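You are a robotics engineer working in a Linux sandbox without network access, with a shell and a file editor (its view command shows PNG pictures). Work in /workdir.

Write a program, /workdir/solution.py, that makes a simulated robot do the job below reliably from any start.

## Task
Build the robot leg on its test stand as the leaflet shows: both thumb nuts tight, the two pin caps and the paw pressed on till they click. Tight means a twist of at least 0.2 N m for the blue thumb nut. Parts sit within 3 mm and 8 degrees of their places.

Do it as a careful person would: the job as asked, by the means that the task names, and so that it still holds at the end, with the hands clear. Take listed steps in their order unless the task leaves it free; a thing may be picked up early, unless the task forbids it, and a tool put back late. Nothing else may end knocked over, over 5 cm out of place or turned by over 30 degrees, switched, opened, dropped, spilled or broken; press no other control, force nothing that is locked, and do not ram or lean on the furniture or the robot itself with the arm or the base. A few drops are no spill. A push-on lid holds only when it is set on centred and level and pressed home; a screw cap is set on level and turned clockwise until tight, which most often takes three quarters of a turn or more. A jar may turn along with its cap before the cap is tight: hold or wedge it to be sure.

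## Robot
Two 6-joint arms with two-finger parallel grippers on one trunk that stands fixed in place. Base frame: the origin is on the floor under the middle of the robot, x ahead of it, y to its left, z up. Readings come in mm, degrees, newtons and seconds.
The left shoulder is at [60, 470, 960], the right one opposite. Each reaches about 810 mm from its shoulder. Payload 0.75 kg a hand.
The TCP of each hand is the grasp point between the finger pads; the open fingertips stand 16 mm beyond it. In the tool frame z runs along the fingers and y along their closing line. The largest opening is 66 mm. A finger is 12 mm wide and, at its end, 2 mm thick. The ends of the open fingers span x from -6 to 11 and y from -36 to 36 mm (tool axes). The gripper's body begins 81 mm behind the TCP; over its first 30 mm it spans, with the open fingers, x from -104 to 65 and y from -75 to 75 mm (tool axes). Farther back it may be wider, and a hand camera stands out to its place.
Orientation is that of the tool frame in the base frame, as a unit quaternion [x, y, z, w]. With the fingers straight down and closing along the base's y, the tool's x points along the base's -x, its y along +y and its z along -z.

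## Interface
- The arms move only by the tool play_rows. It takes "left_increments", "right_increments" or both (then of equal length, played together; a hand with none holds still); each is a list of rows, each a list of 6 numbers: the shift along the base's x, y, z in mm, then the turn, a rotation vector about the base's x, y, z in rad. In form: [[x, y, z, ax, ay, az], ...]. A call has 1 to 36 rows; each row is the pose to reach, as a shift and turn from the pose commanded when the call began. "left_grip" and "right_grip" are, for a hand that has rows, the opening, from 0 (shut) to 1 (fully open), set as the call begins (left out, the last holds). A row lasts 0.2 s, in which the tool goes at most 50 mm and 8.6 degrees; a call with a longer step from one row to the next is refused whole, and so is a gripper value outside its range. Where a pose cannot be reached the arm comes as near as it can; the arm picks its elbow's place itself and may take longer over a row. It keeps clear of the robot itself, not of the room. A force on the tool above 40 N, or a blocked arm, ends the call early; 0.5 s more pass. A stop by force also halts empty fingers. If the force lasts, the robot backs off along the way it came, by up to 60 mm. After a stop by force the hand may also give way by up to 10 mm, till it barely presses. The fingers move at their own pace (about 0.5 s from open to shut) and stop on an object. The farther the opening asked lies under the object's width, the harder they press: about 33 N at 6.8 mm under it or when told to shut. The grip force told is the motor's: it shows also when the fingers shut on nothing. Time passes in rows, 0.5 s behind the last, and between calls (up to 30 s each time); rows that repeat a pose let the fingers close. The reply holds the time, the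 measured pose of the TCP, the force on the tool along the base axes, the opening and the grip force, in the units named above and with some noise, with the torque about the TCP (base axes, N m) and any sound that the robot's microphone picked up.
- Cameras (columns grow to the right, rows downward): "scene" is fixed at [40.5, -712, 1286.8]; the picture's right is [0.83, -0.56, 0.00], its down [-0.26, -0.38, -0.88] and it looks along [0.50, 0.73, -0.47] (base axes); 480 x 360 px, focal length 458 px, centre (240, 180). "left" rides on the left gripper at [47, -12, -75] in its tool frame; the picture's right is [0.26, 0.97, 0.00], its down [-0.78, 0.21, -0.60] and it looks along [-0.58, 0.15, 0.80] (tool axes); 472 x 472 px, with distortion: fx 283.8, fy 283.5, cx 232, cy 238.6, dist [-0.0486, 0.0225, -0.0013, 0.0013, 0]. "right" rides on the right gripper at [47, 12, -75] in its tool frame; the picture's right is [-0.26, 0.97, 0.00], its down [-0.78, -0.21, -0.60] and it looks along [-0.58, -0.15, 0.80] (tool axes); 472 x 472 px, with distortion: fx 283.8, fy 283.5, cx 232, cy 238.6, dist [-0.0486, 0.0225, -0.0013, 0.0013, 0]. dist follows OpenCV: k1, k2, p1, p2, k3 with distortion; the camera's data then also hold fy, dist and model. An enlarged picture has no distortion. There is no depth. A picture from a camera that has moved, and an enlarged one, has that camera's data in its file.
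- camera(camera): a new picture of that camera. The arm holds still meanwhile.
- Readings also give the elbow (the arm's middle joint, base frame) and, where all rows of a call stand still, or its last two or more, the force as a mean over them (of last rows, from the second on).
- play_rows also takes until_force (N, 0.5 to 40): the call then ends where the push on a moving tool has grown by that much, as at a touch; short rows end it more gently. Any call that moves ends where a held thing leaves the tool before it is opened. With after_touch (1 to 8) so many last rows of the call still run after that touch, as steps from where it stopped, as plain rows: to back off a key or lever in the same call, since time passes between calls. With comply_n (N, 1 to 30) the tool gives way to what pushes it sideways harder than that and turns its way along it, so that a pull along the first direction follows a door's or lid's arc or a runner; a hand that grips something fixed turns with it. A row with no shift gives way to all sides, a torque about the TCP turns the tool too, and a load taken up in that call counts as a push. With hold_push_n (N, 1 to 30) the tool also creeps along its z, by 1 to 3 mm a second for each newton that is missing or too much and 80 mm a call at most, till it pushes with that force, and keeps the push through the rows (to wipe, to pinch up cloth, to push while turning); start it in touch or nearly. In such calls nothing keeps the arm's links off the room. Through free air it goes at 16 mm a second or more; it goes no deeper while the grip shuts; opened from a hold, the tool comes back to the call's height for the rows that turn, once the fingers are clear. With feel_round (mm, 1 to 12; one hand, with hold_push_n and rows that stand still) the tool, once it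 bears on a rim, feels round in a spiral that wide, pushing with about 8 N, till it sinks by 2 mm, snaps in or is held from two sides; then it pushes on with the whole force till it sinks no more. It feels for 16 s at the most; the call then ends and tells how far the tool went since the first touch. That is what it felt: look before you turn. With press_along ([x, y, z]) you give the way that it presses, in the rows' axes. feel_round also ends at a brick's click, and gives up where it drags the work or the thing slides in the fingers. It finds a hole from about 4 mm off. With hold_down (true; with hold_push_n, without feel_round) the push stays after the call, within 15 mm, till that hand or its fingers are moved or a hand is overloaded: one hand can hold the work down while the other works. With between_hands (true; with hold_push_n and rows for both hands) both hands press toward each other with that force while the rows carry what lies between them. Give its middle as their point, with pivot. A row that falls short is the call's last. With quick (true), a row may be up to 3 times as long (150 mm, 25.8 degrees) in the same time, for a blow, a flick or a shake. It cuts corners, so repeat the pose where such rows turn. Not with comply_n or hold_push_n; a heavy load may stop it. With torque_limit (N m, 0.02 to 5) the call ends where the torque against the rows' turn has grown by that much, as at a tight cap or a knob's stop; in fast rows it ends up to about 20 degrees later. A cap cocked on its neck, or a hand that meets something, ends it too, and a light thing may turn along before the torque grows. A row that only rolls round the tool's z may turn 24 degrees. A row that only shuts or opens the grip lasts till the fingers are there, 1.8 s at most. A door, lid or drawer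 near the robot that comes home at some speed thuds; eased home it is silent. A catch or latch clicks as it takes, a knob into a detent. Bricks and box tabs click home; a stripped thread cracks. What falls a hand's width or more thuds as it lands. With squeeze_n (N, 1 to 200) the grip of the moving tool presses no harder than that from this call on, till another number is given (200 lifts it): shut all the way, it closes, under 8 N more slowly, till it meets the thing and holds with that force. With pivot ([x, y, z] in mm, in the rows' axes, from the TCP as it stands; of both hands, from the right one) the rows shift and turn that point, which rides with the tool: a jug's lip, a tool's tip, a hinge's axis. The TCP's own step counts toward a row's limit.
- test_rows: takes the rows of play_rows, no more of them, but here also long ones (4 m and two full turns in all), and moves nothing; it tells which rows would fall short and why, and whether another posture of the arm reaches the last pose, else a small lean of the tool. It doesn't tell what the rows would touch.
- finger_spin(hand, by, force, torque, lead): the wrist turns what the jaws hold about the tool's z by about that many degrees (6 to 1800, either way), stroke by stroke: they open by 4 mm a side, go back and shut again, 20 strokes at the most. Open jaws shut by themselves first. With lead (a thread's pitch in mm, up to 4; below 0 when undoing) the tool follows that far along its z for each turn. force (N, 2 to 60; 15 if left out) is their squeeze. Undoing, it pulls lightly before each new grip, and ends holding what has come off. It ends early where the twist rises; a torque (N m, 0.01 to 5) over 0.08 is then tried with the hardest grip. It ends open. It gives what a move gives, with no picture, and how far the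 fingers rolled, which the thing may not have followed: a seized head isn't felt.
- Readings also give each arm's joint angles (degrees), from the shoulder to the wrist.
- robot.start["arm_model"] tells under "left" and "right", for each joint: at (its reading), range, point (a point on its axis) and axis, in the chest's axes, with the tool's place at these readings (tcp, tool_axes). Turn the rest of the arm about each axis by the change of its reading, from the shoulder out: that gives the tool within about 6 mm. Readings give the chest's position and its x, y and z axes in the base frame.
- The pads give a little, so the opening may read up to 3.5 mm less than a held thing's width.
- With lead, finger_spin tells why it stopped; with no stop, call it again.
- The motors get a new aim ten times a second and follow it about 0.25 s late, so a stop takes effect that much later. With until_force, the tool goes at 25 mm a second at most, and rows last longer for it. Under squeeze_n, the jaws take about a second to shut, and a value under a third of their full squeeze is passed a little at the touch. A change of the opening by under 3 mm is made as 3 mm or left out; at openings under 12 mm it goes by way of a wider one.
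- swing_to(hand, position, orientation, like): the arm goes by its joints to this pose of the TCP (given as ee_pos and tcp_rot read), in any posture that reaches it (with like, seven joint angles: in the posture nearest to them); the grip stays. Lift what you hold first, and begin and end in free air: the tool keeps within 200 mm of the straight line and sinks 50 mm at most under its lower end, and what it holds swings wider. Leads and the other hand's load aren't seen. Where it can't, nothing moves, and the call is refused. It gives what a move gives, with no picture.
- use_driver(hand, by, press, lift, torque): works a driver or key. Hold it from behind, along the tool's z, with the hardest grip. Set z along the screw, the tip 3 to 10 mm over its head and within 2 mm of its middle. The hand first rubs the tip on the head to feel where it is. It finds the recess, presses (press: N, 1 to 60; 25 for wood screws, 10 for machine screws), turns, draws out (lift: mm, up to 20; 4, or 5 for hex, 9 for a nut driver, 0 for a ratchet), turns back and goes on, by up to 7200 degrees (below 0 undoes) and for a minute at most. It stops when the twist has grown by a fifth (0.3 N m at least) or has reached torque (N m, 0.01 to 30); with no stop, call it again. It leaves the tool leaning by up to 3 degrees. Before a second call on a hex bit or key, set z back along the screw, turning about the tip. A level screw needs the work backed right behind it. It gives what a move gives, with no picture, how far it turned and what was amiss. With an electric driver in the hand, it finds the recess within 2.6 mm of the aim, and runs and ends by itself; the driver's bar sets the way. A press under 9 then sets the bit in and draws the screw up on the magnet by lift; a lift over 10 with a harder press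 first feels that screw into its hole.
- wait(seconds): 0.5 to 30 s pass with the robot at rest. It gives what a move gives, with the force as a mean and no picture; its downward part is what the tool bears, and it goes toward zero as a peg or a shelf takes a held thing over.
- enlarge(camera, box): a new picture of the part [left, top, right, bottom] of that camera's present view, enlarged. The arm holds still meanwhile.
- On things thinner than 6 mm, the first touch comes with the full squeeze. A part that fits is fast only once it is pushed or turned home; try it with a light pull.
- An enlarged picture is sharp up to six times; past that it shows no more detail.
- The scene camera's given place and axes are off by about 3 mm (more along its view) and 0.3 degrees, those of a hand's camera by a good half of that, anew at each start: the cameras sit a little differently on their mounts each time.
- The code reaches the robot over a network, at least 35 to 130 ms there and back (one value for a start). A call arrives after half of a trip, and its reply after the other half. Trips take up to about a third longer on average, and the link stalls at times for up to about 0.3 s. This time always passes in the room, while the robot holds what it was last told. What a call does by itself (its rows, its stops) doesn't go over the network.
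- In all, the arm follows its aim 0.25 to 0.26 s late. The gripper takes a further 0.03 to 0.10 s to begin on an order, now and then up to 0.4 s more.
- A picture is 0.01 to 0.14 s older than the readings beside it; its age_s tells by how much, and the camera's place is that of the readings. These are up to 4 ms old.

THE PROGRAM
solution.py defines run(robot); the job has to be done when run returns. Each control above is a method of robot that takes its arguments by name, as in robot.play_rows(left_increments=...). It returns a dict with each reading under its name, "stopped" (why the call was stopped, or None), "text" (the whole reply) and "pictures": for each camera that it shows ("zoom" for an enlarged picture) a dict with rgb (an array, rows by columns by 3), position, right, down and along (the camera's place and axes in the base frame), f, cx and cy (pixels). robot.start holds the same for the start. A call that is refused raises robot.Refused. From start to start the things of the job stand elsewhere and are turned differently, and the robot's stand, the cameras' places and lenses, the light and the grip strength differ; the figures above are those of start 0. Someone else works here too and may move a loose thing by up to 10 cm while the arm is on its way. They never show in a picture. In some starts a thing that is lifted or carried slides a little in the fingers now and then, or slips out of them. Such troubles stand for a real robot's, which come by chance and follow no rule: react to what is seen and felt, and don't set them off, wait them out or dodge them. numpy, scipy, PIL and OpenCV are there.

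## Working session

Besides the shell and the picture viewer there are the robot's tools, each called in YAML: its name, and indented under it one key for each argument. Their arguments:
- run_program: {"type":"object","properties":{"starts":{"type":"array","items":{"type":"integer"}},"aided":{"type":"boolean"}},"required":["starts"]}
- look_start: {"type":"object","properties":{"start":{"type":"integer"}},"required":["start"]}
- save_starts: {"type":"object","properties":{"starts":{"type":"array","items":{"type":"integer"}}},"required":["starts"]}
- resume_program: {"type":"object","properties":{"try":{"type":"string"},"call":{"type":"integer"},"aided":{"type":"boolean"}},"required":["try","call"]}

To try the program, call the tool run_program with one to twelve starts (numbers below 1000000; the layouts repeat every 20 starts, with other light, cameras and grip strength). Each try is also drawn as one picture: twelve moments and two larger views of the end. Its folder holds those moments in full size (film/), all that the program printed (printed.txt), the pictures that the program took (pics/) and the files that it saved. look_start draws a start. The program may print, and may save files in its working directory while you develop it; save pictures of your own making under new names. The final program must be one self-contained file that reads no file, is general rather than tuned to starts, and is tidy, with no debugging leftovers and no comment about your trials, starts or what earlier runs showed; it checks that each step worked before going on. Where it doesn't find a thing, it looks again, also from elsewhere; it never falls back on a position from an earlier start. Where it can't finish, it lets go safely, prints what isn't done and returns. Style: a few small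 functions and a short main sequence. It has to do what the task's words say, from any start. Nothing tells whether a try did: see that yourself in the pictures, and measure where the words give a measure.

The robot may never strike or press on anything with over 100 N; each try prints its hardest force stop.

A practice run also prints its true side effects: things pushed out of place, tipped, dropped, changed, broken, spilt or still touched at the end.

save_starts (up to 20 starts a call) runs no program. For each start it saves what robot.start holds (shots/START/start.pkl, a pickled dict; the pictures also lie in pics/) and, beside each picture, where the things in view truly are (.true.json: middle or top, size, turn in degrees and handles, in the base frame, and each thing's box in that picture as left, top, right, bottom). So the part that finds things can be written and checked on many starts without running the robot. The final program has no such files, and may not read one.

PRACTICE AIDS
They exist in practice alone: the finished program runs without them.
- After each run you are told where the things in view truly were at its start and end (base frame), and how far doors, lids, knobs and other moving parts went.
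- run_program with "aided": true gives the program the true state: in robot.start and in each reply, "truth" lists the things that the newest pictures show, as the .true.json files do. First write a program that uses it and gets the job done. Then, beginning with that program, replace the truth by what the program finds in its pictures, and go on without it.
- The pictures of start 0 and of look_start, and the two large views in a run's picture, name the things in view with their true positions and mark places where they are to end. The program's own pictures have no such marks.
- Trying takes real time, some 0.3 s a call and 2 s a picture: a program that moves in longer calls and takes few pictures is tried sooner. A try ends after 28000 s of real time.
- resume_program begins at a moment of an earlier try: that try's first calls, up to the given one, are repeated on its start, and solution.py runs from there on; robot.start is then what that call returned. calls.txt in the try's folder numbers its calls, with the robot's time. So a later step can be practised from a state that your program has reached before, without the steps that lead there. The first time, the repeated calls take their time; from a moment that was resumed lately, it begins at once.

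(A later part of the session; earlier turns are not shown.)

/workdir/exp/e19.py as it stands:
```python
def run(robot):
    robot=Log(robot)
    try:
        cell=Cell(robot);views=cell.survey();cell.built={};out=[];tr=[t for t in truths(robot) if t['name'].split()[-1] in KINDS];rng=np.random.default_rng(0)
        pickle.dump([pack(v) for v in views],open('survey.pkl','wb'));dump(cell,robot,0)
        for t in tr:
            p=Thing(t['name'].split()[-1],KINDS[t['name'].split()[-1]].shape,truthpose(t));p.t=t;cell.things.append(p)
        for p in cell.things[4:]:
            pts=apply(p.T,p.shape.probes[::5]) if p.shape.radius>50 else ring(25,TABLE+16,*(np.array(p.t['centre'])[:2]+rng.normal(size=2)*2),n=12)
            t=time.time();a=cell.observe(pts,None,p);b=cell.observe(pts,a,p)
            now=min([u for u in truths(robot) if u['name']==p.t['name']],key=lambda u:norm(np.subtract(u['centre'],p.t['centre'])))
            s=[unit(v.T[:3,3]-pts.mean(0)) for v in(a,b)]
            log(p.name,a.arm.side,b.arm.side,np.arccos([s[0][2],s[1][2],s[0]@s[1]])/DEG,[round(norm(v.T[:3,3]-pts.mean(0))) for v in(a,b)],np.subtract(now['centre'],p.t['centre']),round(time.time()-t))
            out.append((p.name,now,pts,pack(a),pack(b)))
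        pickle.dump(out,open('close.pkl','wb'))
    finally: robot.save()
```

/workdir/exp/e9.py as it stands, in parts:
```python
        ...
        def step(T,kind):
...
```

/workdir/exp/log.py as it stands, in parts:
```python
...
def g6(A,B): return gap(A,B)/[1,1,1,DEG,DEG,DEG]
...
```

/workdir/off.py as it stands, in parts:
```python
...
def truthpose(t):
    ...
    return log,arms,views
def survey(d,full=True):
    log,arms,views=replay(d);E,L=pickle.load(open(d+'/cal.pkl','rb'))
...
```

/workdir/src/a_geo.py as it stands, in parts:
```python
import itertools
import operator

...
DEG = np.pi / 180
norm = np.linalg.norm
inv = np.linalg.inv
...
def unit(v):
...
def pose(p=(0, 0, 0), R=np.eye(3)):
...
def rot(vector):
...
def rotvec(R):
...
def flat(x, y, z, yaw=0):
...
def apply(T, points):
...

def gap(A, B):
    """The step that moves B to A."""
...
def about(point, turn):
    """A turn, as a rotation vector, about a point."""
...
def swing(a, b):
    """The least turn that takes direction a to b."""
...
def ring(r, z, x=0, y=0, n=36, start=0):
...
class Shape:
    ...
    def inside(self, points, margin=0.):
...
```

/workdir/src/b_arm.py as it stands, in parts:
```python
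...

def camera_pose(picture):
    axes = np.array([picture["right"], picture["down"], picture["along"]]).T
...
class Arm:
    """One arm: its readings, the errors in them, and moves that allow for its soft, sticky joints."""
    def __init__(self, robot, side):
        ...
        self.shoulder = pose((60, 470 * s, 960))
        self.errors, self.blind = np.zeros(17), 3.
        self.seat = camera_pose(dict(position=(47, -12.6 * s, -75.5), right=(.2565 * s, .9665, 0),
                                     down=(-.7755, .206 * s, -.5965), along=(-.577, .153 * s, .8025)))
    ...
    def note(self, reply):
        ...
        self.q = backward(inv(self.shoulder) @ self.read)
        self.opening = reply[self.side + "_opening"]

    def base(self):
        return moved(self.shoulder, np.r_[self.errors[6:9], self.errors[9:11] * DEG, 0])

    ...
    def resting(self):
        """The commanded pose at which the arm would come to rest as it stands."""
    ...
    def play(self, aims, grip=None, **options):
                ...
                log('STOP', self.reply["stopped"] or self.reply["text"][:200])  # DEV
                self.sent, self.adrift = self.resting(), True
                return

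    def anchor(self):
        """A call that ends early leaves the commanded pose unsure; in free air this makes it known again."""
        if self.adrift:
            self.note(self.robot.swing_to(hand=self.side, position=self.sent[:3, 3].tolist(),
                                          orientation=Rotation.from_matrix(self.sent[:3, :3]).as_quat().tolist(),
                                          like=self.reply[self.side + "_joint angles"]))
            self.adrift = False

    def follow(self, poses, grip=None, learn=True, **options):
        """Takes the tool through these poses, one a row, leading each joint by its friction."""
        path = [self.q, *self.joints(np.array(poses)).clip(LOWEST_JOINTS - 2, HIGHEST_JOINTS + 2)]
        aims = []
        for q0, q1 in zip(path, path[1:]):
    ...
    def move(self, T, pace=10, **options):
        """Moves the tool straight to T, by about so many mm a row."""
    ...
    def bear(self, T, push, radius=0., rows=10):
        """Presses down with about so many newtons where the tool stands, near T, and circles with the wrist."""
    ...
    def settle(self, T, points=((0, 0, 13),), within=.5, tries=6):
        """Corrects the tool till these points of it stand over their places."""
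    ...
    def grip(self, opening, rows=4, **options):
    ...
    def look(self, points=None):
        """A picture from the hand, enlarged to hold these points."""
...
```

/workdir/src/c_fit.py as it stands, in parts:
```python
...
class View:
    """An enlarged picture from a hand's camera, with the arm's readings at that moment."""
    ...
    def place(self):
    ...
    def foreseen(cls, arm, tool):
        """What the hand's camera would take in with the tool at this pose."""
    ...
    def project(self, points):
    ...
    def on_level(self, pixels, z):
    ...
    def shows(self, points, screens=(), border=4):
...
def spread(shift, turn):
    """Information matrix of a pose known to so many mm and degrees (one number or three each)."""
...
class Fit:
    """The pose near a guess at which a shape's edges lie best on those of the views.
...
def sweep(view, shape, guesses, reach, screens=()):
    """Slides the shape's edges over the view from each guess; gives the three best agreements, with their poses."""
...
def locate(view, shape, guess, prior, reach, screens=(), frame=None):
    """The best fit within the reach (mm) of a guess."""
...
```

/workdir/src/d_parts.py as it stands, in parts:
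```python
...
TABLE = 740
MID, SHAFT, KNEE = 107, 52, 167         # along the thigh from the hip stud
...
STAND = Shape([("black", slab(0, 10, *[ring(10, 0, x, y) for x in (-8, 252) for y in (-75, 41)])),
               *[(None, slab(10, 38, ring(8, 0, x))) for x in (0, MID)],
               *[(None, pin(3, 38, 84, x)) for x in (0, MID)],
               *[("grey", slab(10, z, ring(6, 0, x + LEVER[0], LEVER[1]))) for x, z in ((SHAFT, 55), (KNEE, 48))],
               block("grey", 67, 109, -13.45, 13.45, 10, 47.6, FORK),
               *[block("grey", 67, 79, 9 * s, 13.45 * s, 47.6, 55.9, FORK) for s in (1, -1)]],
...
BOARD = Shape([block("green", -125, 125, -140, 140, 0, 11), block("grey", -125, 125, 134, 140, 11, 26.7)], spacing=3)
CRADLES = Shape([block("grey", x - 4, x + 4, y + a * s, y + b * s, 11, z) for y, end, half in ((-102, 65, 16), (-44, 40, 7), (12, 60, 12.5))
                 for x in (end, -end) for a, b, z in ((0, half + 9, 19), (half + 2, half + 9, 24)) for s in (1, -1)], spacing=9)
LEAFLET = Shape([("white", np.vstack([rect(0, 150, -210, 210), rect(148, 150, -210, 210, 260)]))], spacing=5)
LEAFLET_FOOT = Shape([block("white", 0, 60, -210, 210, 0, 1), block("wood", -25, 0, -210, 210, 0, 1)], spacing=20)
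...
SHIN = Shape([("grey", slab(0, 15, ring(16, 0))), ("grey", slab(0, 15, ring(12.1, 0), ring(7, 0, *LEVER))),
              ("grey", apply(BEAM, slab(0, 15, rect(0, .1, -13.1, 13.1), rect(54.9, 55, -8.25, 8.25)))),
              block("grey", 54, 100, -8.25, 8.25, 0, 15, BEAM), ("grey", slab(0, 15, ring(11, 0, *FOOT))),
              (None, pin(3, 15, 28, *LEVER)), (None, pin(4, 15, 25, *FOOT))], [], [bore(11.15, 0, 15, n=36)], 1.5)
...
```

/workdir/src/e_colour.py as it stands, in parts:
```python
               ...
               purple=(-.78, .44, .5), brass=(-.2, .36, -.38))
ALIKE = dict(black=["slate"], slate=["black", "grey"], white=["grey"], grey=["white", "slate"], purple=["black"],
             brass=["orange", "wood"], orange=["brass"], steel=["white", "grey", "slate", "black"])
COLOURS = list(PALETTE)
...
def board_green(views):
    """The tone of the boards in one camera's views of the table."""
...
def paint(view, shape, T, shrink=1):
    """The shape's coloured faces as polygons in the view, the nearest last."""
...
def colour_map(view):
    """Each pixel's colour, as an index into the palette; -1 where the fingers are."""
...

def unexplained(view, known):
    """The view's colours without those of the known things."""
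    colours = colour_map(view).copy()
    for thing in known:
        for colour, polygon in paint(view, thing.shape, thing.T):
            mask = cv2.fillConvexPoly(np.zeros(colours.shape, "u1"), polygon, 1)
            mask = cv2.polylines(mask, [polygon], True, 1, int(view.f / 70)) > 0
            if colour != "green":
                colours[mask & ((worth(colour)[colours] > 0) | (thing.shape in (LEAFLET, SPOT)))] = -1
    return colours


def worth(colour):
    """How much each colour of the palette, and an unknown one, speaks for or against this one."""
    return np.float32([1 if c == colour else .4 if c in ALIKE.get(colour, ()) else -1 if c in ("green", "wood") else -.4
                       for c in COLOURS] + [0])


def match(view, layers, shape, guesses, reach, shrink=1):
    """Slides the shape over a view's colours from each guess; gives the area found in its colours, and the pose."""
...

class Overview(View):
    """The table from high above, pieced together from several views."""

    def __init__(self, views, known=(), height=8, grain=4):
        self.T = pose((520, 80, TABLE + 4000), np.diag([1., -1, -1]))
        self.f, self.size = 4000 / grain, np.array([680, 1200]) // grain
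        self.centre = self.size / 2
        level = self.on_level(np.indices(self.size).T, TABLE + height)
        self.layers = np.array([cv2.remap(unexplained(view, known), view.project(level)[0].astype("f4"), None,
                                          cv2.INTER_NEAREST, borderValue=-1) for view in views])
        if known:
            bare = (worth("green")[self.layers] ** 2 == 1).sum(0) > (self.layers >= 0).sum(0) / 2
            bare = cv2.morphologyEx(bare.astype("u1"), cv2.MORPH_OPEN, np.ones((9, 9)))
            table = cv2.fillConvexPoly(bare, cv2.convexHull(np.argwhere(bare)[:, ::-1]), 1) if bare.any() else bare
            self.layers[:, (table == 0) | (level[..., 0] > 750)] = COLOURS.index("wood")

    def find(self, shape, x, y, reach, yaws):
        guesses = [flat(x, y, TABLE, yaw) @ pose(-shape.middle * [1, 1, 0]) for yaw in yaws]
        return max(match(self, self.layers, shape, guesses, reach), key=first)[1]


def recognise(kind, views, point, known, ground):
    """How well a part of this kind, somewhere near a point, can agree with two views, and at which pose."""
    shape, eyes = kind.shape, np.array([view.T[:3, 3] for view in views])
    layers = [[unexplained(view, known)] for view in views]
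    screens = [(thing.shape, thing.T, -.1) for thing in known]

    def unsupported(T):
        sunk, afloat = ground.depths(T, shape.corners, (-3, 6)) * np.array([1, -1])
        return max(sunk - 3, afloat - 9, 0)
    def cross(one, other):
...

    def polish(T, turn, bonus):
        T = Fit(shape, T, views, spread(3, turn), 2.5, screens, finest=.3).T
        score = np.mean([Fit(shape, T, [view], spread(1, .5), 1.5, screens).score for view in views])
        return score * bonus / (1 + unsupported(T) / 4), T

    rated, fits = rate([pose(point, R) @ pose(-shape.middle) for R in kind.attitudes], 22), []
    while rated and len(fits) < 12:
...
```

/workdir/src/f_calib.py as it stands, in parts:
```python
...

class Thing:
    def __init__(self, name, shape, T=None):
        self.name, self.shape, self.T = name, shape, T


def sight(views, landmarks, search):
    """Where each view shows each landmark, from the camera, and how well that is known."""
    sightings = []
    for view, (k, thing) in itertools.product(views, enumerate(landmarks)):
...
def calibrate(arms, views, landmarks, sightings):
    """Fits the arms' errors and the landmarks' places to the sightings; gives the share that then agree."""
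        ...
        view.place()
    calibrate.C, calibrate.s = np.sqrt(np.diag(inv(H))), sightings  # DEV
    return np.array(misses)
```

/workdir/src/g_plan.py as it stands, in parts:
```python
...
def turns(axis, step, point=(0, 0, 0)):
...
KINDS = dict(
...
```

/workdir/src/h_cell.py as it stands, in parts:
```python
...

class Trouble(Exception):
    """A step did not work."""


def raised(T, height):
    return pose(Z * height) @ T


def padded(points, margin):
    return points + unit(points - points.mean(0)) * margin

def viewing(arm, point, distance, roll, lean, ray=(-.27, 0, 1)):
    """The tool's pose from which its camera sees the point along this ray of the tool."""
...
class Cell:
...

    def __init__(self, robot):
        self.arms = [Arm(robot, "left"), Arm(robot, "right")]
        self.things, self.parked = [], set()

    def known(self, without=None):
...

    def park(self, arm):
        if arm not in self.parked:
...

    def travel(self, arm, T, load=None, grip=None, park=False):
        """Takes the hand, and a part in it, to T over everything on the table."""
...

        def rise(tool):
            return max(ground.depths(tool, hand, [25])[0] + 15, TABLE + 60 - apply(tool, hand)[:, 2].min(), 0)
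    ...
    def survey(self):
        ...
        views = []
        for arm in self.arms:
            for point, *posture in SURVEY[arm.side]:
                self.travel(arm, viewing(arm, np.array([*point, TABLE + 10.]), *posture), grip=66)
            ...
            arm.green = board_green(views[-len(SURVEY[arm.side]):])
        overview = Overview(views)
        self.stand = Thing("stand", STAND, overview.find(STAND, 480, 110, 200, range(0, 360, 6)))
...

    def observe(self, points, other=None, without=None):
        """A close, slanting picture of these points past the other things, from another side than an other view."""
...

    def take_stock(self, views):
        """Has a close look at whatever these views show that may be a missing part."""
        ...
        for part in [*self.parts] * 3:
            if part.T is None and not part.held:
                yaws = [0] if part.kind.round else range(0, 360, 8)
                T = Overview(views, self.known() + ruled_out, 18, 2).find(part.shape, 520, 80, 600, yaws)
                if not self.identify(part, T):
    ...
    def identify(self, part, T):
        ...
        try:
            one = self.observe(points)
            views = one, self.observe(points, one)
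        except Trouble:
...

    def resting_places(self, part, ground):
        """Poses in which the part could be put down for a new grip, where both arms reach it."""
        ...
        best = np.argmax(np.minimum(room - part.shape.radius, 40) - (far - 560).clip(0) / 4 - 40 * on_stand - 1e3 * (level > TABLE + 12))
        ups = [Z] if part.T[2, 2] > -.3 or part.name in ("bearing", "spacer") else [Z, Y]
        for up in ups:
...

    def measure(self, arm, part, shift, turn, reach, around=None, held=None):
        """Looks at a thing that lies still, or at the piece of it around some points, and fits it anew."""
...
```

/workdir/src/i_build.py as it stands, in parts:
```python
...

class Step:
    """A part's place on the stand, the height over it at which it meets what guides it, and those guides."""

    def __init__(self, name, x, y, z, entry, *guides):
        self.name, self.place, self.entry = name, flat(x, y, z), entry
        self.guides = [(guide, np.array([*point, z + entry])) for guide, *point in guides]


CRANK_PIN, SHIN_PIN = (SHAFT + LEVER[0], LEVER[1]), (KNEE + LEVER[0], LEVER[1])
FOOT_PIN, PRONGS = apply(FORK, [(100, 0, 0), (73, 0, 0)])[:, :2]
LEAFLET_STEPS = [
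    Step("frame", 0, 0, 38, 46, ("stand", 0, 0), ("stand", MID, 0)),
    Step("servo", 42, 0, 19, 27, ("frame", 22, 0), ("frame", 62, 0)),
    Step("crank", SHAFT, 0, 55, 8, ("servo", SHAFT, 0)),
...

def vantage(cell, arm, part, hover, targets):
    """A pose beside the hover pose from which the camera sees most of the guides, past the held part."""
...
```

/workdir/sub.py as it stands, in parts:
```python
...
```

View /workdir/v/a.png

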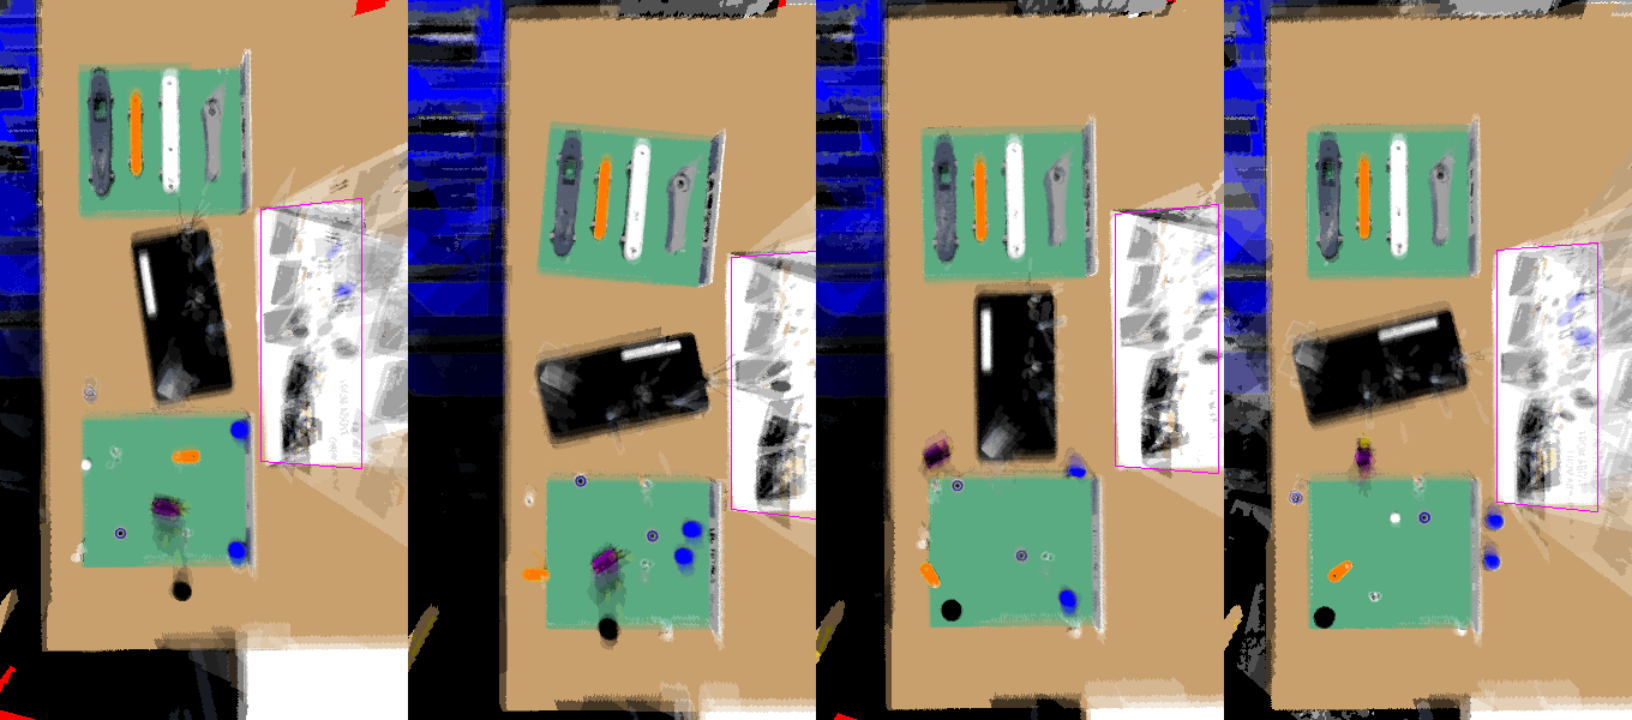

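```bash
cd /workdir && python - <<'E'
from sub import *
between('e_colour','def unexplained(','def match(','''def unexplained(view, known):
    """The view's colours, with -2 where they belong to a known thing."""
    colours = colour_map(view).copy()
    for thing in known:
        for colour, polygon in paint(view, thing.shape, thing.T):
            mask = cv2.fillConvexPoly(np.zeros(colours.shape, "u1"), polygon, 1)
            mask = cv2.polylines(mask, [polygon], True, 1, int(view.f / 55)) > 0
            if colour != "green":
                colours[mask & (worth(colour)[colours] > 0) if colour == "black" else mask] = -2
    return colours


def worth(colour):
    """How much each colour of the palette, a known thing and an unseen place speak for this colour."""
    return np.float32([1 if c == colour else .4 if c in ALIKE.get(colour, ()) else -1 if c in ("green", "wood") else -.4
                       for c in COLOURS] + [-.25, 0])


''')
sub('e_colour','steel=["white", "grey", "slate", "black"])','steel=["slate", "black"])\nPALETTE_DUMMY=0')
sub('e_colour','\nPALETTE_DUMMY=0','')
sub('e_colour','''    return np.float32([1 if c == colour else''','''    own = ("white", "grey") if colour == "steel" else [colour]
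    return np.float32([1 if c in own else''')
between('e_colour','class Overview(','def recognise','''class Overview(View):
    """The table from high above, pieced together from several views."""

    def __init__(self, views, known=(), grain=4):
        self.T = pose((490, 80, TABLE + 4000), np.diag([1., -1, -1]))
        self.f, self.size = 4000 / grain, np.array([620, 1200]) // grain
        self.centre, self.maps = self.size / 2, [(view, unexplained(view, known)) for view in views]
        self.table = np.ones(self.size[::-1], "u1")
        if known:
            layers = self.layers(0)
            bare = np.isin(layers, (0, 1)).sum(0) > (layers != -1).sum(0) / 2
            bare = cv2.morphologyEx(bare.astype("u1"), cv2.MORPH_OPEN, np.ones((15, 15)))
            if bare.any():
                self.table = cv2.erode(cv2.fillConvexPoly(bare, cv2.convexHull(np.argwhere(bare)[:, ::-1]), 1), np.ones((15, 15)))

    def layers(self, height):
        """What each view shows at this height over the table, where it looks down steeply enough."""
        level, layers = self.on_level(np.indices(self.size).T, TABLE + height), []
        for view, colours in self.maps:
            layers.append(cv2.remap(colours, view.project(level)[0].astype("f4"), None, cv2.INTER_NEAREST, borderValue=-1))
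            layers[-1][unit(view.T[:3, 3] - level)[..., 2] < .5] = -1
        return np.where(self.table, layers, COLOURS.index("wood"))

    def find(self, shape, x, y, reach, yaws, heights=(8,)):
        guesses = [flat(x, y, TABLE, yaw) @ pose(-shape.middle * [1, 1, 0]) for yaw in yaws]
        return max([found for z in heights for found in match(self, self.layers(z), shape, guesses, reach)], key=first)[1]


''')
sub('h_cell','T = Overview(views, self.known() + ruled_out, 18, 2).find(part.shape, 520, 80, 600, yaws)','T = Overview(views, self.known() + ruled_out, 2).find(part.shape, 490, 80, 600, yaws, (9, 20, 30))')
E
python t_stock.py | sed 's/array//g'
```

```text
51 27 fr4 sh8 co4 ro4 se5 cr1 pa6 nu4 nu1 be5 be3 ca3 ca5 sp5 sp3 LEFT []
52 29 fr2 sh1 co3 ro3 se1 cr1 pa4 nu1 nu3 be1 Xbearing[ 748 -490] ca1 ca2 sp3 sp4 be1 LEFT []
53 28 fr2 sh6 co4 ro3 se2 cr1 pa2 nu2 nu2 be1 be2 ca1 ca1 sp2 sp2 LEFT []
54 27 fr4 sh8 co2 ro2 se3 cr2 pa5 nu4 nu3 be1 be3 ca3 ca4 sp2 sp4 LEFT []
57 34 fr4 sh2 co4 ro5 se1 Xcrank[428 -44] pa2 nu2 nu2 be3 be4 ca3 ca3 sp1 sp3 Xcrank[807  80] Xcrank[807  80] LEFT [('crank', ([ 487., -107.]))]
59 34 fr2 sh2 co2 ro3 Xservo[446 671] cr1 pa2 nu3 nu3 be1 be2 ca1 ca3 sp2 sp2 Xservo[402 671] Xservo[363 673] LEFT [('servo', ([412., -77.]))]
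```

```bash
cd /workdir && python - <<'E'
from sub import *
sub('e_colour','ALIKE = dict(black=["slate"]','ALIKE = dict(black=["slate", "purple"]')
# polish becomes a general function
between('e_colour','    def polish(','    rated, fits','''    def polish(T, turn, bonus):
        score, T = agree(shape, T, views, spread(3, turn), screens)
        return score * bonus / (1 + unsupported(T) / 4), T

''')
open('src/c_fit.py','a').write('''

def agree(shape, guess, views, prior, screens):
    """How well the shape suits each view where it suits them best together, and that pose."""
    T = Fit(shape, guess, views, prior, 2.5, screens, finest=.3).T
    return np.mean([Fit(shape, T, [view], spread(1, .5), 1.5, screens).score for view in views]), T
''')
between('f_calib','class Thing','def sight','''class Thing:
    """Something on the table; its pose T is None while that is not known."""

    def __init__(self, name, shape, T=None):
        self.name, self.shape, self.T = name, shape, T


''')
sub('f_calib','    calibrate.C, calibrate.s = np.sqrt(np.diag(inv(H))), sightings  # DEV\n    return np.array(misses)','    return np.mean(np.array(misses) < 4) if misses else 0')
# the arm
sub('b_arm','def camera_pose(','''class Trouble(Exception):
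    """A step did not work."""


def camera_pose(''')
sub('b_arm','''        self.errors, self.blind = np.zeros(17), 3.
''','''        self.errors, self.blind, self.clicks, self.load = np.zeros(17), 3., 0, None
''')
sub('b_arm','''        self.opening = reply[self.side + "_opening"]
''','''        self.opening = reply[self.side + "_opening"]
        self.clicks += any(sound in str(reply.get("heard")) for sound in ("snap", "click"))
        if reply.get("heard"): log('   heard', reply["heard"])  # DEV
''')
sub('b_arm','''                self.sent, self.adrift = self.resting(), True
                return
''','''                self.sent, self.adrift = self.resting(), True
                if "torque" in str(self.reply["stopped"]):
                    return
                raise Trouble(f"the {self.side} arm stopped: {self.reply['stopped'] or 'out of reach'}")
''')
between('b_arm','    def anchor(','    def follow(','''    def anchor(self):
        """A call that ends early leaves the commanded pose unsure; this rises and makes it known again."""
        if self.adrift:
            with contextlib.suppress(Trouble):
                self.move(raised(self.tool(), 35), learn=False)
            with contextlib.suppress(self.robot.Refused):
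                self.note(self.robot.swing_to(hand=self.side, position=self.sent[:3, 3].tolist(),
                                              orientation=Rotation.from_matrix(self.sent[:3, :3]).as_quat().tolist(),
                                              like=self.reply[self.side + "_joint angles"]))
            self.adrift = False

''')
sub('a_geo','import itertools\n','import contextlib\nimport itertools\n')
sub('a_geo','def gap(','''def raised(T, height):
    return pose(Z * height) @ T


def gap(''')
between('h_cell','class Trouble','def padded','''class Part(Thing):
    """A part of the leg: its last pose, how clearly it was seen, its place on the stand and the grip on it."""

    def __init__(self, name):
        super().__init__(name, KINDS[name].shape)
        self.kind, self.clarity = KINDS[name], 0
        self.last = self.place = self.grip = self.width = None


''')
sub('h_cell','''    def __init__(self, robot):
        self.arms = [Arm(robot, "left"), Arm(robot, "right")]
        self.things, self.parked = [], set()
''','''    def __init__(self, robot, names):
        self.arms, self.parked = [Arm(robot, "left"), Arm(robot, "right")], set()
        self.parts = [Part(name) for name in sorted(names, key=lambda name: -KINDS[name].shape.radius)]
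        self.things, self.built, self.stand, self.boards = [], {}, None, []
''')
between('h_cell','    def travel(','        def rise(','''    def travel(self, arm, T, grip=None, park=False):
        """Takes the hand, and a part in it, to T over everything on the table."""
        if not park:
            self.park(self.arms[arm is self.arms[0]])
            self.parked.discard(arm)
        arm.anchor()
        ground, hand = self.ground(), bulk(arm)

''')
sub('h_cell','def viewing(','''def bulk(arm):
    """Points on the hand and on what it holds, in the tool's frame."""
    return np.vstack([HAND, apply(inv(arm.load.grip), arm.load.shape.probes)]) if arm.load else HAND


def viewing(''')
between('h_cell','    def survey(','        overview = Overview','''    def overlook(self):
        """Pictures of the whole table from both hands."""
        views = []
        for arm in self.arms:
            for point, *posture in SURVEY[arm.side]:
                self.travel(arm, viewing(arm, np.array([*point, TABLE + 10.]), *posture), grip=66)
                views.append(arm.look())
            arm.green = board_green(views[-len(SURVEY[arm.side]):])
        return views

    def survey(self):
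        """Finds the stand and the boards, from them the arms' errors, and then the parts."""
        views = self.overlook()
''')
between('h_cell','''        for arm in self.arms:
            arm.blind''','    def observe','''        if agreed < .5:
            raise Trouble("the stand and the boards are not clearly seen")
        for arm in self.arms:
            arm.blind = 1.5
        for view in views:
            view.place()
        foot = Overview(views).find(LEAFLET_FOOT, 720, 110, 130, range(-15, 16, 5))
        self.things = [*landmarks, Thing("leaflet", LEAFLET, foot), Thing("cradles", CRADLES, self.boards[0].T), *self.parts]
        log('agreed', agreed, foot[:2, 3])  # DEV
        self.take_stock(views)

''')
sub('h_cell','''    def take_stock(''','''    def observe_twice(self, points, without=None):
        one = self.observe(points, None, without)
        return one, self.observe(points, one, without)

    def take_stock(''')
sub('h_cell','if part.T is None and not part.held:','if part.T is None:')
between('h_cell','''        try:
            one = self.observe(points)''','    def resting_places(','''        try:
            views = self.observe_twice(points)
        except Trouble:
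            return False
        alike = next((names for names in LOOK_ALIKES if part.name in names), [part.name])
        missing = {other.name: other for other in [*self.parts, part] if other.name in alike and other.T is None}
        score, T, part = max([(*recognise(other.kind, views, point, self.known(), self.ground()), other)
                              for other in missing.values()], key=first)
        log(shown(part.shape, T, views), 'identify', part.name, round(score, 2), apply(T, part.shape.middle), round(np.arccos(np.clip(T[2, 2], -1, 1)) / DEG))  # DEV
        middle = apply(T, [part.shape.middle])
        if score < .3 or any(other.shape.inside(apply(inv(other.T), middle), -1)[0] for other in self.known()):
            return False
        part.T, part.last, part.clarity = T, T, score
        return True

    def find(self, name):
        """A loose part of this name. Parts that went missing are looked for where they were, then everywhere."""
        lost = [part for part in self.parts if part.T is None and part.last is not None]
        for part in lost:
            if part.T is None and not self.identify(part, part.last):
                part.last = None
        for again in range(3):
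            loose = [part for part in self.parts if part.name == name and part.place is None and part.T is not None]
            if loose and (again or all(part.T is not None for part in lost)):
                return max(loose, key=lambda part: abs(part.T[2, 2]) + part.clarity / 10)
            if again < 2:
                self.take_stock(self.overlook())
        raise Trouble(f"no {name} is to be seen")

''')
sub('h_cell','''        ups = [Z] if part.T[2, 2] > -.3 or part.name in ("bearing", "spacer") else [Z, Y]''','''        ups = [Z] if part.last[2, 2] > -.3 or part.name in ("bearing", "spacer") else [Z, Y]''')
between('h_cell','    def measure(',None,'''    def measure(self, arm, thing, shift, turn, reach, around=None):
        """Looks at a thing that lies still, or at the piece of it around some points, and fits it anew."""
        view = arm.look(padded(apply(thing.T, thing.shape.corners) if around is None else around, reach))
        if arm.load:
            view.screens.append((arm.load.shape, view.tool @ inv(arm.load.grip), 1))
        fit = locate(view, thing.shape, thing.T, spread(shift, turn), reach, self.screens(thing))
        log(shown(thing.shape, fit.T, [view], self.screens(thing), thing.T), 'measure', thing.name, round(fit.score, 2), fit.count, g6(fit.T, thing.T))  # DEV
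        return fit

    def measure_in_hand(self, arm):
        """Sees how the part sits in the fingers, where it can slide and tip but not turn sideways."""
        part, fits = arm.load, []
        view = arm.look(padded(apply(arm.tool() @ inv(part.grip), part.shape.corners), 8))
        for tip in 0, 3, -3, 7, -7, 13, -13, 22, -22:
            fits.append(locate(view, part.shape, view.tool @ about(Z * 12, Y * tip * DEG) @ inv(part.grip),
                               spread((2, 1, 2), (.7, 1.5, 1.5)), 6, frame=view.tool @ pose(Z * 12)))
            if fits[0].score > .75 * part.clarity:
                break
        fit = max(fits, key=lambda fit: fit.score + .03 * (fit is fits[0]))
        log(shown(part.shape, fit.T, [view], (), view.tool @ inv(part.grip)), 'in hand', part.name, round(fit.score, 2), f'/{part.clarity:.2f}', fit.count, g6(inv(view.tool) @ fit.T, inv(part.grip)), arm.opening)  # DEV
        if fit.score < .35 * part.clarity:
            raise Trouble(f"the {part.name} is not clearly seen in the fingers")
        part.grip = inv(fit.T) @ view.tool

    def vantage(self, arm, hover, targets):
        """A pose at or beside the hover pose from which the camera sees most of some things near some points."""
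        def sees(tool):
            if not np.isfinite(strain(arm, raised(tool, -25))) or ground.depths(tool, bulk(arm), [6])[0] > -6:
                return 0
            view, seen = View.foreseen(arm, tool), []
            load = [(arm.load.shape, tool @ inv(arm.load.grip), 2)] if arm.load else []
            for thing, point in targets:
                points = apply(thing.T, thing.shape.probes)
                points = np.vstack([points[norm(points - point, axis=1) < 30][::2], ring(6, point[2], *point[:2], 12)])
                shown = view.shows(points, load, 30)
                seen.append(shown.mean() + shown[-12:].mean())
            return np.sqrt(seen).mean() - norm(tool[:2, 3] - hover[:2, 3]) / 500

        ground = self.ground()
        return max((pose(shift) @ hover for shift in [Z * 0, *ring(20, 0, n=8), *ring(35, 5, n=12), *ring(50, 10, n=12)]), key=sees)

    def pick(self, arm, part, tool, width):
        """Looks at the part once more, grips it, lifts it and sees how it sits."""
        self.travel(arm, self.vantage(arm, raised(tool, 45), [(part, apply(tool, Z * 10))]), grip=66)
        fit = self.measure(arm, part, (3, 3, 2), (.7, .7, 3), 12)
        tool, part.last, part.T = fit.T @ inv(part.T) @ tool, fit.T, None
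        if fit.score < .45 * part.clarity:
            raise Trouble(f"the {part.name} is no longer where it was")
        up = unit(Z - tool[:3, 1] * tool[2, 1])
        arm.move(raised(tool, 40), grip=width + SLACK + 2)
        for height, pace in (22, 10), (8, 5), (1, 4):
            arm.move(pose(up * height) @ tool, pace)
        arm.settle(tool, within=1, tries=2)
        log('  at grip', arm.side, g6(arm.tool(), tool), 'tilt', round(np.arccos(-tool[2, 2]) / DEG), (inv(tool) @ part.last @ [*part.shape.middle, 1])[:3])  # DEV
        arm.grip(0)
        log('  shut', arm.opening, width, arm.reply[arm.side + '_grip_force'], gap(arm.tool(), tool)[:3])  # DEV
        if not -4 < arm.opening - width < 2:
            raise Trouble(f"the fingers missed the {part.name}")
        arm.load, part.grip, part.width = part, inv(part.last) @ arm.tool(), width
        part.grip = part.grip @ pose(Y * (inv(part.grip) @ inv(part.last) @ tool)[1, 3])
        arm.move(raised(arm.tool(), 50))
        self.measure_in_hand(arm)

    def hold_at(self, arm, goal, drop):
        """What it costs to set the held part at the goal, the tool's pose for it, and how far above that it must stay."""
        part = arm.load
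        found = options([arm], self.ground(), part.kind, goal, part.grip[None], np.array([part.width]), drop)
        return [value[0, 0] if k < 2 else value[0, 0] for k, value in enumerate(found)]

    def let_go(self, arm):
        arm.grip(arm.opening + SLACK + 1)
        arm.load = None
        arm.move(raised(arm.tool(), 45))

    def put_down(self, arm, places):
        """Puts the held part down at the best of these poses, or as it hangs if none of them can be reached."""
        part = arm.load
        cost, tool, _ = min([self.hold_at(arm, T, 5) for T in places], key=first)
        if not np.isfinite(cost):
            held = arm.tool() @ inv(part.grip)
            shift = apply(places[0], part.shape.middle) - apply(held, part.shape.middle)
            tool = pose(shift) @ arm.tool()
            tool = raised(tool, self.ground().depths(tool, bulk(arm), [3])[0])
        self.travel(arm, raised(tool, 20))
        arm.move(raised(tool, 6), pace=5)
        arm.settle(raised(tool, 3), within=1.5, tries=2)
        arm.move(raised(tool, -1), pace=2, learn=False)
        log('  down', gap(arm.tool(), tool) / [1, 1, 1, DEG, DEG, DEG])  # DEV
        part.last, part.place = arm.tool() @ inv(part.grip), None
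        self.let_go(arm)

    def fetch(self, name, place):
        """Gets a part into a hand, gripped so that it can go to its place; gives the arm."""
        for _ in range(4):
            part, goal = self.find(name), self.stand.T @ place
            arm, tool, width, T = self.route(part, goal, 6)
            self.pick(arm, part, tool, width)
            if T is goal:
                return arm
            self.put_down(arm, [T])
        raise Trouble(f"the {name} does not come to lie right")

    def free_hands(self):
        """After a step that went wrong: puts down what is held, opens the fingers and lifts them."""
        for arm in self.arms:
            if arm.load and arm.opening > arm.load.width - 5:
                self.put_down(arm, list(self.resting_places(arm.load, self.ground())))
            elif arm not in self.parked:
                self.let_go(arm)
                self.park(arm)
''')
sub('h_cell','return [value[0, 0] if k < 2 else value[0, 0] for k, value in enumerate(found)]','return [value[0, 0] for value in found]')
between('i_build','class Step','CRANK_PIN, SHIN','''class Step:
    """A part's place on the stand, the height over it at which it meets what guides it, and those guides."""

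    def __init__(self, name, x, y, z, entry, *guides):
        self.name, self.place, self.entry = name, flat(x, y, z), entry
        self.guides, self.points = [guide for guide, *_ in guides], np.array([[*point, z + entry] for _, *point in guides])
        self.tips_frame = x == KNEE
        self.depth = min(entry - 2.5, 7.5) if self.tips_frame else 2.5


''')
sub('i_build','("frame", 22, 0), ("frame", 62, 0)','("frame", 25, 0), ("frame", 60, 0)')
between('i_build','def vantage(',None,'''PUSH_FITS = "cap", "paw"
SEATED = 1.7        # a part counts as seated up to this height over its place
TIGHT = .26         # newton metres


def aim(cell, arm, step):
    """Looks at the guides and the held part; gives the tool's pose that truly sets the one on the other."""
    cost, tool, rise = cell.hold_at(arm, cell.stand.T @ step.place, 9)
    if not np.isfinite(cost):
        raise Trouble(f"the {step.name} sits badly in the fingers")
    goal, meant, found = tool @ inv(arm.load.grip), apply(cell.stand.T, step.points), []
    guides = [cell.built.get(guide, cell.stand) for guide in step.guides]
    cell.travel(arm, cell.vantage(arm, raised(tool, max(step.entry + 20, 42)), list(zip(guides, meant))))
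    cell.measure_in_hand(arm)
    for thing, point in zip(guides, meant):
        around = ring(42 if thing is cell.stand else 25, point[2] - 12, *point[:2], 8)
        found.append(apply(cell.measure(arm, thing, (1, 1, .5), (.1, .1, .5), 2, around).T @ inv(thing.T), point))
    log('  guides', (found - meant).ravel(), 'rise', round(rise, 1), 'tilt', round(np.arccos(-tool[2, 2]) / DEG))  # DEV
    turn = swing(*[unit((points[-1] - points[0]) * [1, 1, 0]) for points in (meant, found)])
    tool = pose(np.mean(found, 0), turn) @ pose(-meant.mean(0)) @ goal @ arm.load.grip
    return tool, apply(inv(tool), np.array(found) - Z * step.entry), rise


def offset(arm, tool, points):
    """How far these points of the hand are from where they would be at the tool's pose."""
    return (apply(arm.tool(), points) - apply(tool, points)).mean(0)


def slide_in(arm, step, tool, points):
    """Lowers the held part onto its guides and rubs it lightly round on them; tells whether it dropped in."""
    def show(t): log('  ', t, (apply(arm.tool(), points) - apply(tool, points)).ravel(), arm.reply.get(arm.side + '_force'))  # DEV
    arm.move(raised(tool, step.entry + 20), pace=12)
    arm.move(raised(tool, step.entry + 6), pace=5)
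    arm.settle(raised(tool, step.entry + 4), points, .7, 3)
    show('settled')  # DEV
    arm.load.place = step.place
    for radius in (.7, 1.3) if step.tips_frame else ():
        arm.bear(raised(tool, step.entry - .5), .5, radius)
        show('pre')  # DEV
    arm.move(raised(tool, step.entry - step.depth - 1.5), pace=2, learn=False)
    for radius in .5, 1, 1.4, 1.8, 2.3, 0:
        show(f'r{radius}')  # DEV
        height = offset(arm, tool, points)[2]
        if height < step.entry - step.depth or not radius:
            return height < step.entry - step.depth
        arm.bear(raised(tool, height), 1.2, radius)


def lower(arm, tool, points, floor):
    """Lowers a part along its guides in short steps, and shakes it where it sticks."""
    *aside, height = offset(arm, tool, points)
    tool, stuck = pose((*aside, 0)) @ tool, 0
    while height > floor + 1.2 and stuck < 3:
        arm.move(raised(tool, max(height - 8, floor - 1)), pace=3, learn=False)
        before, height = height, offset(arm, tool, points)[2]
        if height > max(before - 2.5, floor + 1.2):
            stuck += 1
            arm.bear(raised(tool, height), 1 + stuck, .6 * stuck)
            height = offset(arm, tool, points)[2]
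    log('   lower', stuck, (apply(arm.tool(), points) - apply(tool, points)).ravel(), arm.reply.get(arm.side + '_force'))  # DEV


def press(arm, most):
    """Presses straight down, harder each time up to so many newtons, till something clicks."""
    tool, clicks = arm.tool(), arm.clicks
    for push in np.linspace(0, most, int(most / 3) + 1)[1:]:
        arm.bear(raised(tool, arm.tool()[2, 3] - tool[2, 3]), push, rows=2)
        log('   press', push, gap(arm.tool(), tool)[:3], arm.reply.get(arm.side + '_force'))  # DEV
        if arm.clicks > clicks:
            break
    arm.bear(arm.tool(), 0, rows=2)


def insert(cell, arm, step):
    """Sets the held part on its guides and lets it go there."""
    for _ in range(2):
        tool, points, rise = aim(cell, arm, step)
        if slide_in(arm, step, tool, points):
            break
        arm.move(raised(tool, step.entry + 15), pace=5)
    else:
        raise Trouble(f"the {step.name} does not find its guides")
    if step.name in PUSH_FITS:
        press(arm, 15)
    elif step.name != "nut":
        lower(arm, tool, points, max(rise, step.entry - 12 if step.tips_frame else 0, 2))
    cell.let_go(arm)


def inspect(cell, part, step):
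    """Looks from two sides; gives the part's heights over its seat at the guides, or None if it is not on them."""
    part.T = goal = cell.stand.T @ step.place
    seats = apply(cell.stand.T, step.points - Z * step.entry)
    points = apply(goal, part.shape.probes[::5]) if part.shape.radius > 50 else ring(45, seats[0, 2], *seats.mean(0)[:2], 12)
    views = cell.observe_twice(np.vstack([points, seats + Z * (step.entry + 10)]), part)
    cell.track_stand(views)
    goal, screens = cell.stand.T @ step.place, cell.screens(part)
    across = np.cross(Z, unit(seats[-1] - seats[0]))
    guesses = [raised(about(seats.mean(0), across * tilt * DEG) @ goal, height) for height in np.arange(0, step.entry + 2, 2)
               for tilt in ((0, 1.5, -1.5, 3, -3, 4.5, -4.5) if across.any() else [0])]
    met = np.sum([[peaks[0][0] for peaks in sweep(view, part.shape, guesses, 1, screens)] for view in views], 0)
    score, T = max([agree(part.shape, guesses[k], views, spread(2, 3), screens) for k in {0, *np.argsort(-met)[:3]}], key=first)
    misses = apply(T @ inv(step.place), step.points - Z * step.entry) - apply(cell.stand.T, step.points - Z * step.entry)
    log(shown(part.shape, T, views, screens), 'inspect', part.name, round(score, 2), f'/{part.clarity:.2f}', misses.ravel(), g6(T, goal)[3:], 'TRUE', true_offset(cell, part, step))  # DEV
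    part.last, part.T = T, T if score > .4 * part.clarity else None
    if part.T is not None and norm(misses[:, :2], axis=1).max() < 3.5 and misses[:, 2].max() < step.entry - 2.5:
        return misses[:, 2]
    return None


def poke(cell, part, point, push):
    """Presses a part down at a point of its top with both fingertips, which straddle any pin there."""
    opening = dict(spacer=11, shin=25, cap=0, paw=0).get(part.name, 13)
    tips = [pose(R=rot(Y * tilt * DEG) @ DOWN) @ pose((np.clip(tilt / 3, -5, 5) - 2.85, 0, -17)) for tilt in range(-50, 51, 10)]
    tools = (pose(point) @ turns(Z, 15)[:, None] @ tips).reshape(-1, 4, 4)
    crowding = cell.ground().crowding(raised(tools, 3), np.full(len(tools), opening), 0, 3)[0]
    costs = np.array([strain(arm, tools) + crowding for arm in cell.arms])
    if not np.isfinite(costs.min()):
        raise Trouble(f"no hand can press on the {part.name}")
    a, k = np.unravel_index(costs.argmin(), costs.shape)
    arm, tool = cell.arms[a], tools[k]
    cell.travel(arm, raised(tool, 45), grip=opening)
    arm.move(raised(tool, 25))
    arm.settle(raised(tool, 22), within=1, tries=3)
    arm.move(raised(tool, 4), pace=4)
    arm.settle(raised(tool, 3), within=.8, tries=2)
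    arm.move(raised(tool, -1), pace=2, learn=False)
    log('  poke', arm.side, round(np.arccos(-tool[2, 2]) / DEG), g6(arm.tool(), tool))  # DEV
    press(arm, push)
    arm.move(raised(arm.tool(), 45))


def plan_strokes(cell, part, T):
    """The arm, the grip and the angle of the longest easy stroke that turns a nut at T clockwise."""
    kind, choices = part.kind, []
    easy = (kind.grips[:, 2, 2] < -.5) & (kind.costs < .4)
    tools = T @ turns(-Z, 10)[:, None] @ kind.grips[easy]
    crowding = cell.ground(part).crowding(tools.reshape(-1, 4, 4), np.full(tools[..., 0, 0].size, kind.widths[0]), SLACK)[0]
    for arm in cell.arms:
        costs, q = strain(arm, tools) + crowding.reshape(36, -1) + kind.costs[easy], arm.joints(tools)
        total = costs
        for n in range(1, 19):
            smooth = abs(np.roll(q, -n, 0) - np.roll(q, 1 - n, 0)).max(-1) < 40
            total = total + np.where(smooth, np.roll(costs, -n, 0), np.inf)
            k = np.unravel_index(total.argmin(), total.shape)
            choices.append((total[k] / (n + 1) + 12 / n, arm, tools[k], 10 * n))
    cost, *plan = min(choices, key=first)
    if not np.isfinite(cost):
        raise Trouble("no hand can turn the nut")
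    return plan


def twist(cell, part, step, height):
    """Turns a nut, so high over its seat, stroke by stroke till it is tight; gives the degrees that took."""
    goal = cell.stand.T @ step.place
    arm, tool, stroke = plan_strokes(cell, part, goal)
    opening, turned = part.kind.widths[0] + SLACK, 0

    def at(angle, done):
        return raised(about(goal[:3, 3], -Z * angle * DEG) @ tool, max(height - done / 360, 0))

    cell.travel(arm, raised(at(0, 0), 30), grip=opening)
    arm.move(raised(at(0, 0), 5), pace=5)
    arm.settle(at(0, 0), within=1, tries=3)
    while turned < 360 * (max(height, 0) + 2.5):
        arm.grip(0)
        arm.follow([at(a, turned + a) for a in np.arange(5, stroke + 1, 5)], learn=False, torque_limit=TIGHT)
        if arm.adrift:
            turned -= rotvec(arm.tool() @ inv(tool))[2] / DEG
            break
        turned += stroke
        arm.grip(opening)
        arm.follow([at(a, turned) for a in np.linspace(stroke, 0, stroke // 7 + 2)[1:]])
    log('  twist', arm.side, stroke, round(np.arccos(-tool[2, 2]) / DEG), 'turned', round(turned), arm.reply[arm.side + '_torque'], arm.opening)  # DEV
    cell.let_go(arm)
    return turned


def seat(cell, part, step, clicks=0):
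    """Checks a part on its guides and presses or screws it home; tells whether it stays there."""
    fast = step.name not in (*PUSH_FITS, "nut")
    for push in (15, 21, 27, 0) if step.name in PUSH_FITS else (3, 6, 9, 0):
        if step.tips_frame and not seat(cell, cell.built["frame"], LEAFLET_STEPS[0]):
            cell.built["frame"].T = cell.stand.T @ LEAFLET_STEPS[0].place
        heights = inspect(cell, part, step)
        if heights is None:
            return False
        fast |= step.name in PUSH_FITS and cell.clicks() > clicks
        if fast and heights.max() < SEATED:
            part.T = cell.stand.T @ step.place
            return True
        if push and step.name == "nut":
            fast = twist(cell, part, step, heights.max()) < 45
        elif push:
            rise = step.place[2, 3] + heights.max() + part.shape.solids[0][:, 2].max()
            poke(cell, part, apply(cell.stand.T, [*step.points[heights.argmax(), :2], rise]), push)
    if step.name in (*PUSH_FITS, "nut"):
        print(f"Not sure that the {step.name} is fast.")
    return step.name in (*PUSH_FITS, "nut") or heights.max() < 3


def carry_out(cell, step):
    """Does one step of the leaflet, and does it again where it did not work."""
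    part, clicks = None, cell.clicks()
    for _ in range(6):
        try:
            if part is None or part.place is None:
                arm = cell.fetch(step.name, step.place)
                part = arm.load
                insert(cell, arm, step)
            if seat(cell, part, step, clicks):
                cell.built[step.name] = part
                return
            part.place = None
            log('NOT SEATED')  # DEV
        except (Trouble, cell.arms[0].robot.Refused) as trouble:
            log('TROUBLE', trouble)  # DEV
            print(f"Trying again: {trouble}.")
            with contextlib.suppress(Trouble):
                cell.free_hands()
                if part and step.tips_frame:
                    seat(cell, cell.built["frame"], LEAFLET_STEPS[0])
    raise Trouble(f"the {step.name} could not be fitted")
''')
sub('h_cell','''    def take_stock(''','''    def track_stand(self, views):
        """Follows the stand, which stands loose, and what is built on it."""
        fit = Fit(STAND, self.stand.T, views, spread((2, 2, .01), (.01, .01, .5)), 3, self.screens(self.stand), .3)
        log('  stand', round(fit.score, 2), fit.count, g6(fit.T, self.stand.T)[[0, 1, 5]])  # DEV
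        if fit.score > .2:
            self.stand.T = fit.T
            for part in self.parts:
                if part.place is not None and part.T is not None:
                    part.T = fit.T @ part.place

    def take_stock(''')
sub('h_cell','''    def park(''','''    def clicks(self):
        return sum(arm.clicks for arm in self.arms)

    def park(''')
open('src/j_main.py','w').write('''

def run(robot):
    cell, steps = Cell(robot, [step.name for step in LEAFLET_STEPS]), list(LEAFLET_STEPS)
    try:
        cell.survey()
        while steps:
            carry_out(cell, steps[0])
            steps.pop(0)
    except (Trouble, robot.Refused) as trouble:
        print(f"Giving up: {trouble}. Not fitted: {', '.join(step.name for step in steps)}.")
    for _ in range(3):
        with contextlib.suppress(Trouble, robot.Refused):
            cell.free_hands()
''')
E
cat > t_plan.py <<'E'
from off import *
def log(*a): pass
class Rb: start=pickle.load(open('/workdir/shots/0/start.pkl','rb'))
def layout(L):
    tr=pickle.load(open(f'/workdir/shots/{L}/tr.pkl','rb'));cell=Cell(Rb,[s.name for s in LEAFLET_STEPS]);T={t['name'].split()[-1]:truthpose(t) for t in tr if 'board' not in t['name']}
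    cell.stand=Thing('stand',STAND,T['stand']);lb=T['frame']@inv(flat(-84.2,-102,19));x=apply(lb,[0,0,0])[0]
    cell.boards=[Thing('board',BOARD,lb),Thing('board',BOARD,flat(x,lb[1,3]-590,TABLE,-90))]
    cell.things=[cell.stand,*cell.boards,Thing('leaflet',LEAFLET,flat(x+178,apply(T['stand'],STAND.middle)[1],TABLE)),Thing('cradles',CRADLES,lb),*cell.parts]
    for p in cell.parts:
        if p.shape.radius>50: p.T=p.last=T[p.name]
    return cell
if __name__=='__main__':
  for L in map(int,sys.argv[1:]):
    cell=layout(L);o=[]
    for s in LEAFLET_STEPS:
        p=[p for p in cell.parts if p.name==s.name and p.place is None][0];goal=cell.stand.T@s.place;k=p.kind
        c=(options(cell.arms,cell.ground(p),k,goal,k.grips,k.widths,6)[0]+k.costs).min();x=f'{s.name[:3]}{c:.1f}'
        if p.T is not None:
            try: x+='' if cell.route(p,goal,6)[3] is goal else '*'
            except Trouble: x+='!'
        p.T=goal;p.place=s.place
        if s.name=='nut':
            try: x+=f'/{plan_strokes(cell,p,goal)[2]}'
            except Trouble: x+='/!'
        o.append(x)
    print(L,*o)
E
export OMP_NUM_THREADS=1; python t_plan.py 0 2 4 6 8 10 12 14 16 18 > p0.txt 2>&1 & python t_plan.py 1 3 5 7 9 11 13 15 17 19 > p1.txt 2>&1; wait; sort -n p0.txt p1.txt | tail -22
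```

```text
                  ~~~~~~~~~~^^^^^^^^^^
                  ~~~~~~~~~~^^^^^^^^^^
    try: x+='' if cell.route(p,goal,6)[3] is goal else '*'
    try: x+='' if cell.route(p,goal,6)[3] is goal else '*'
  File "/workdir/t_plan.py", line 19, in <module>
  File "/workdir/t_plan.py", line 19, in <module>
  File "<string>", line 1216, in route
  File "<string>", line 1216, in route
NameError: name 'log' is not defined
NameError: name 'log' is not defined
Traceback (most recent call last):
Traceback (most recent call last):
```

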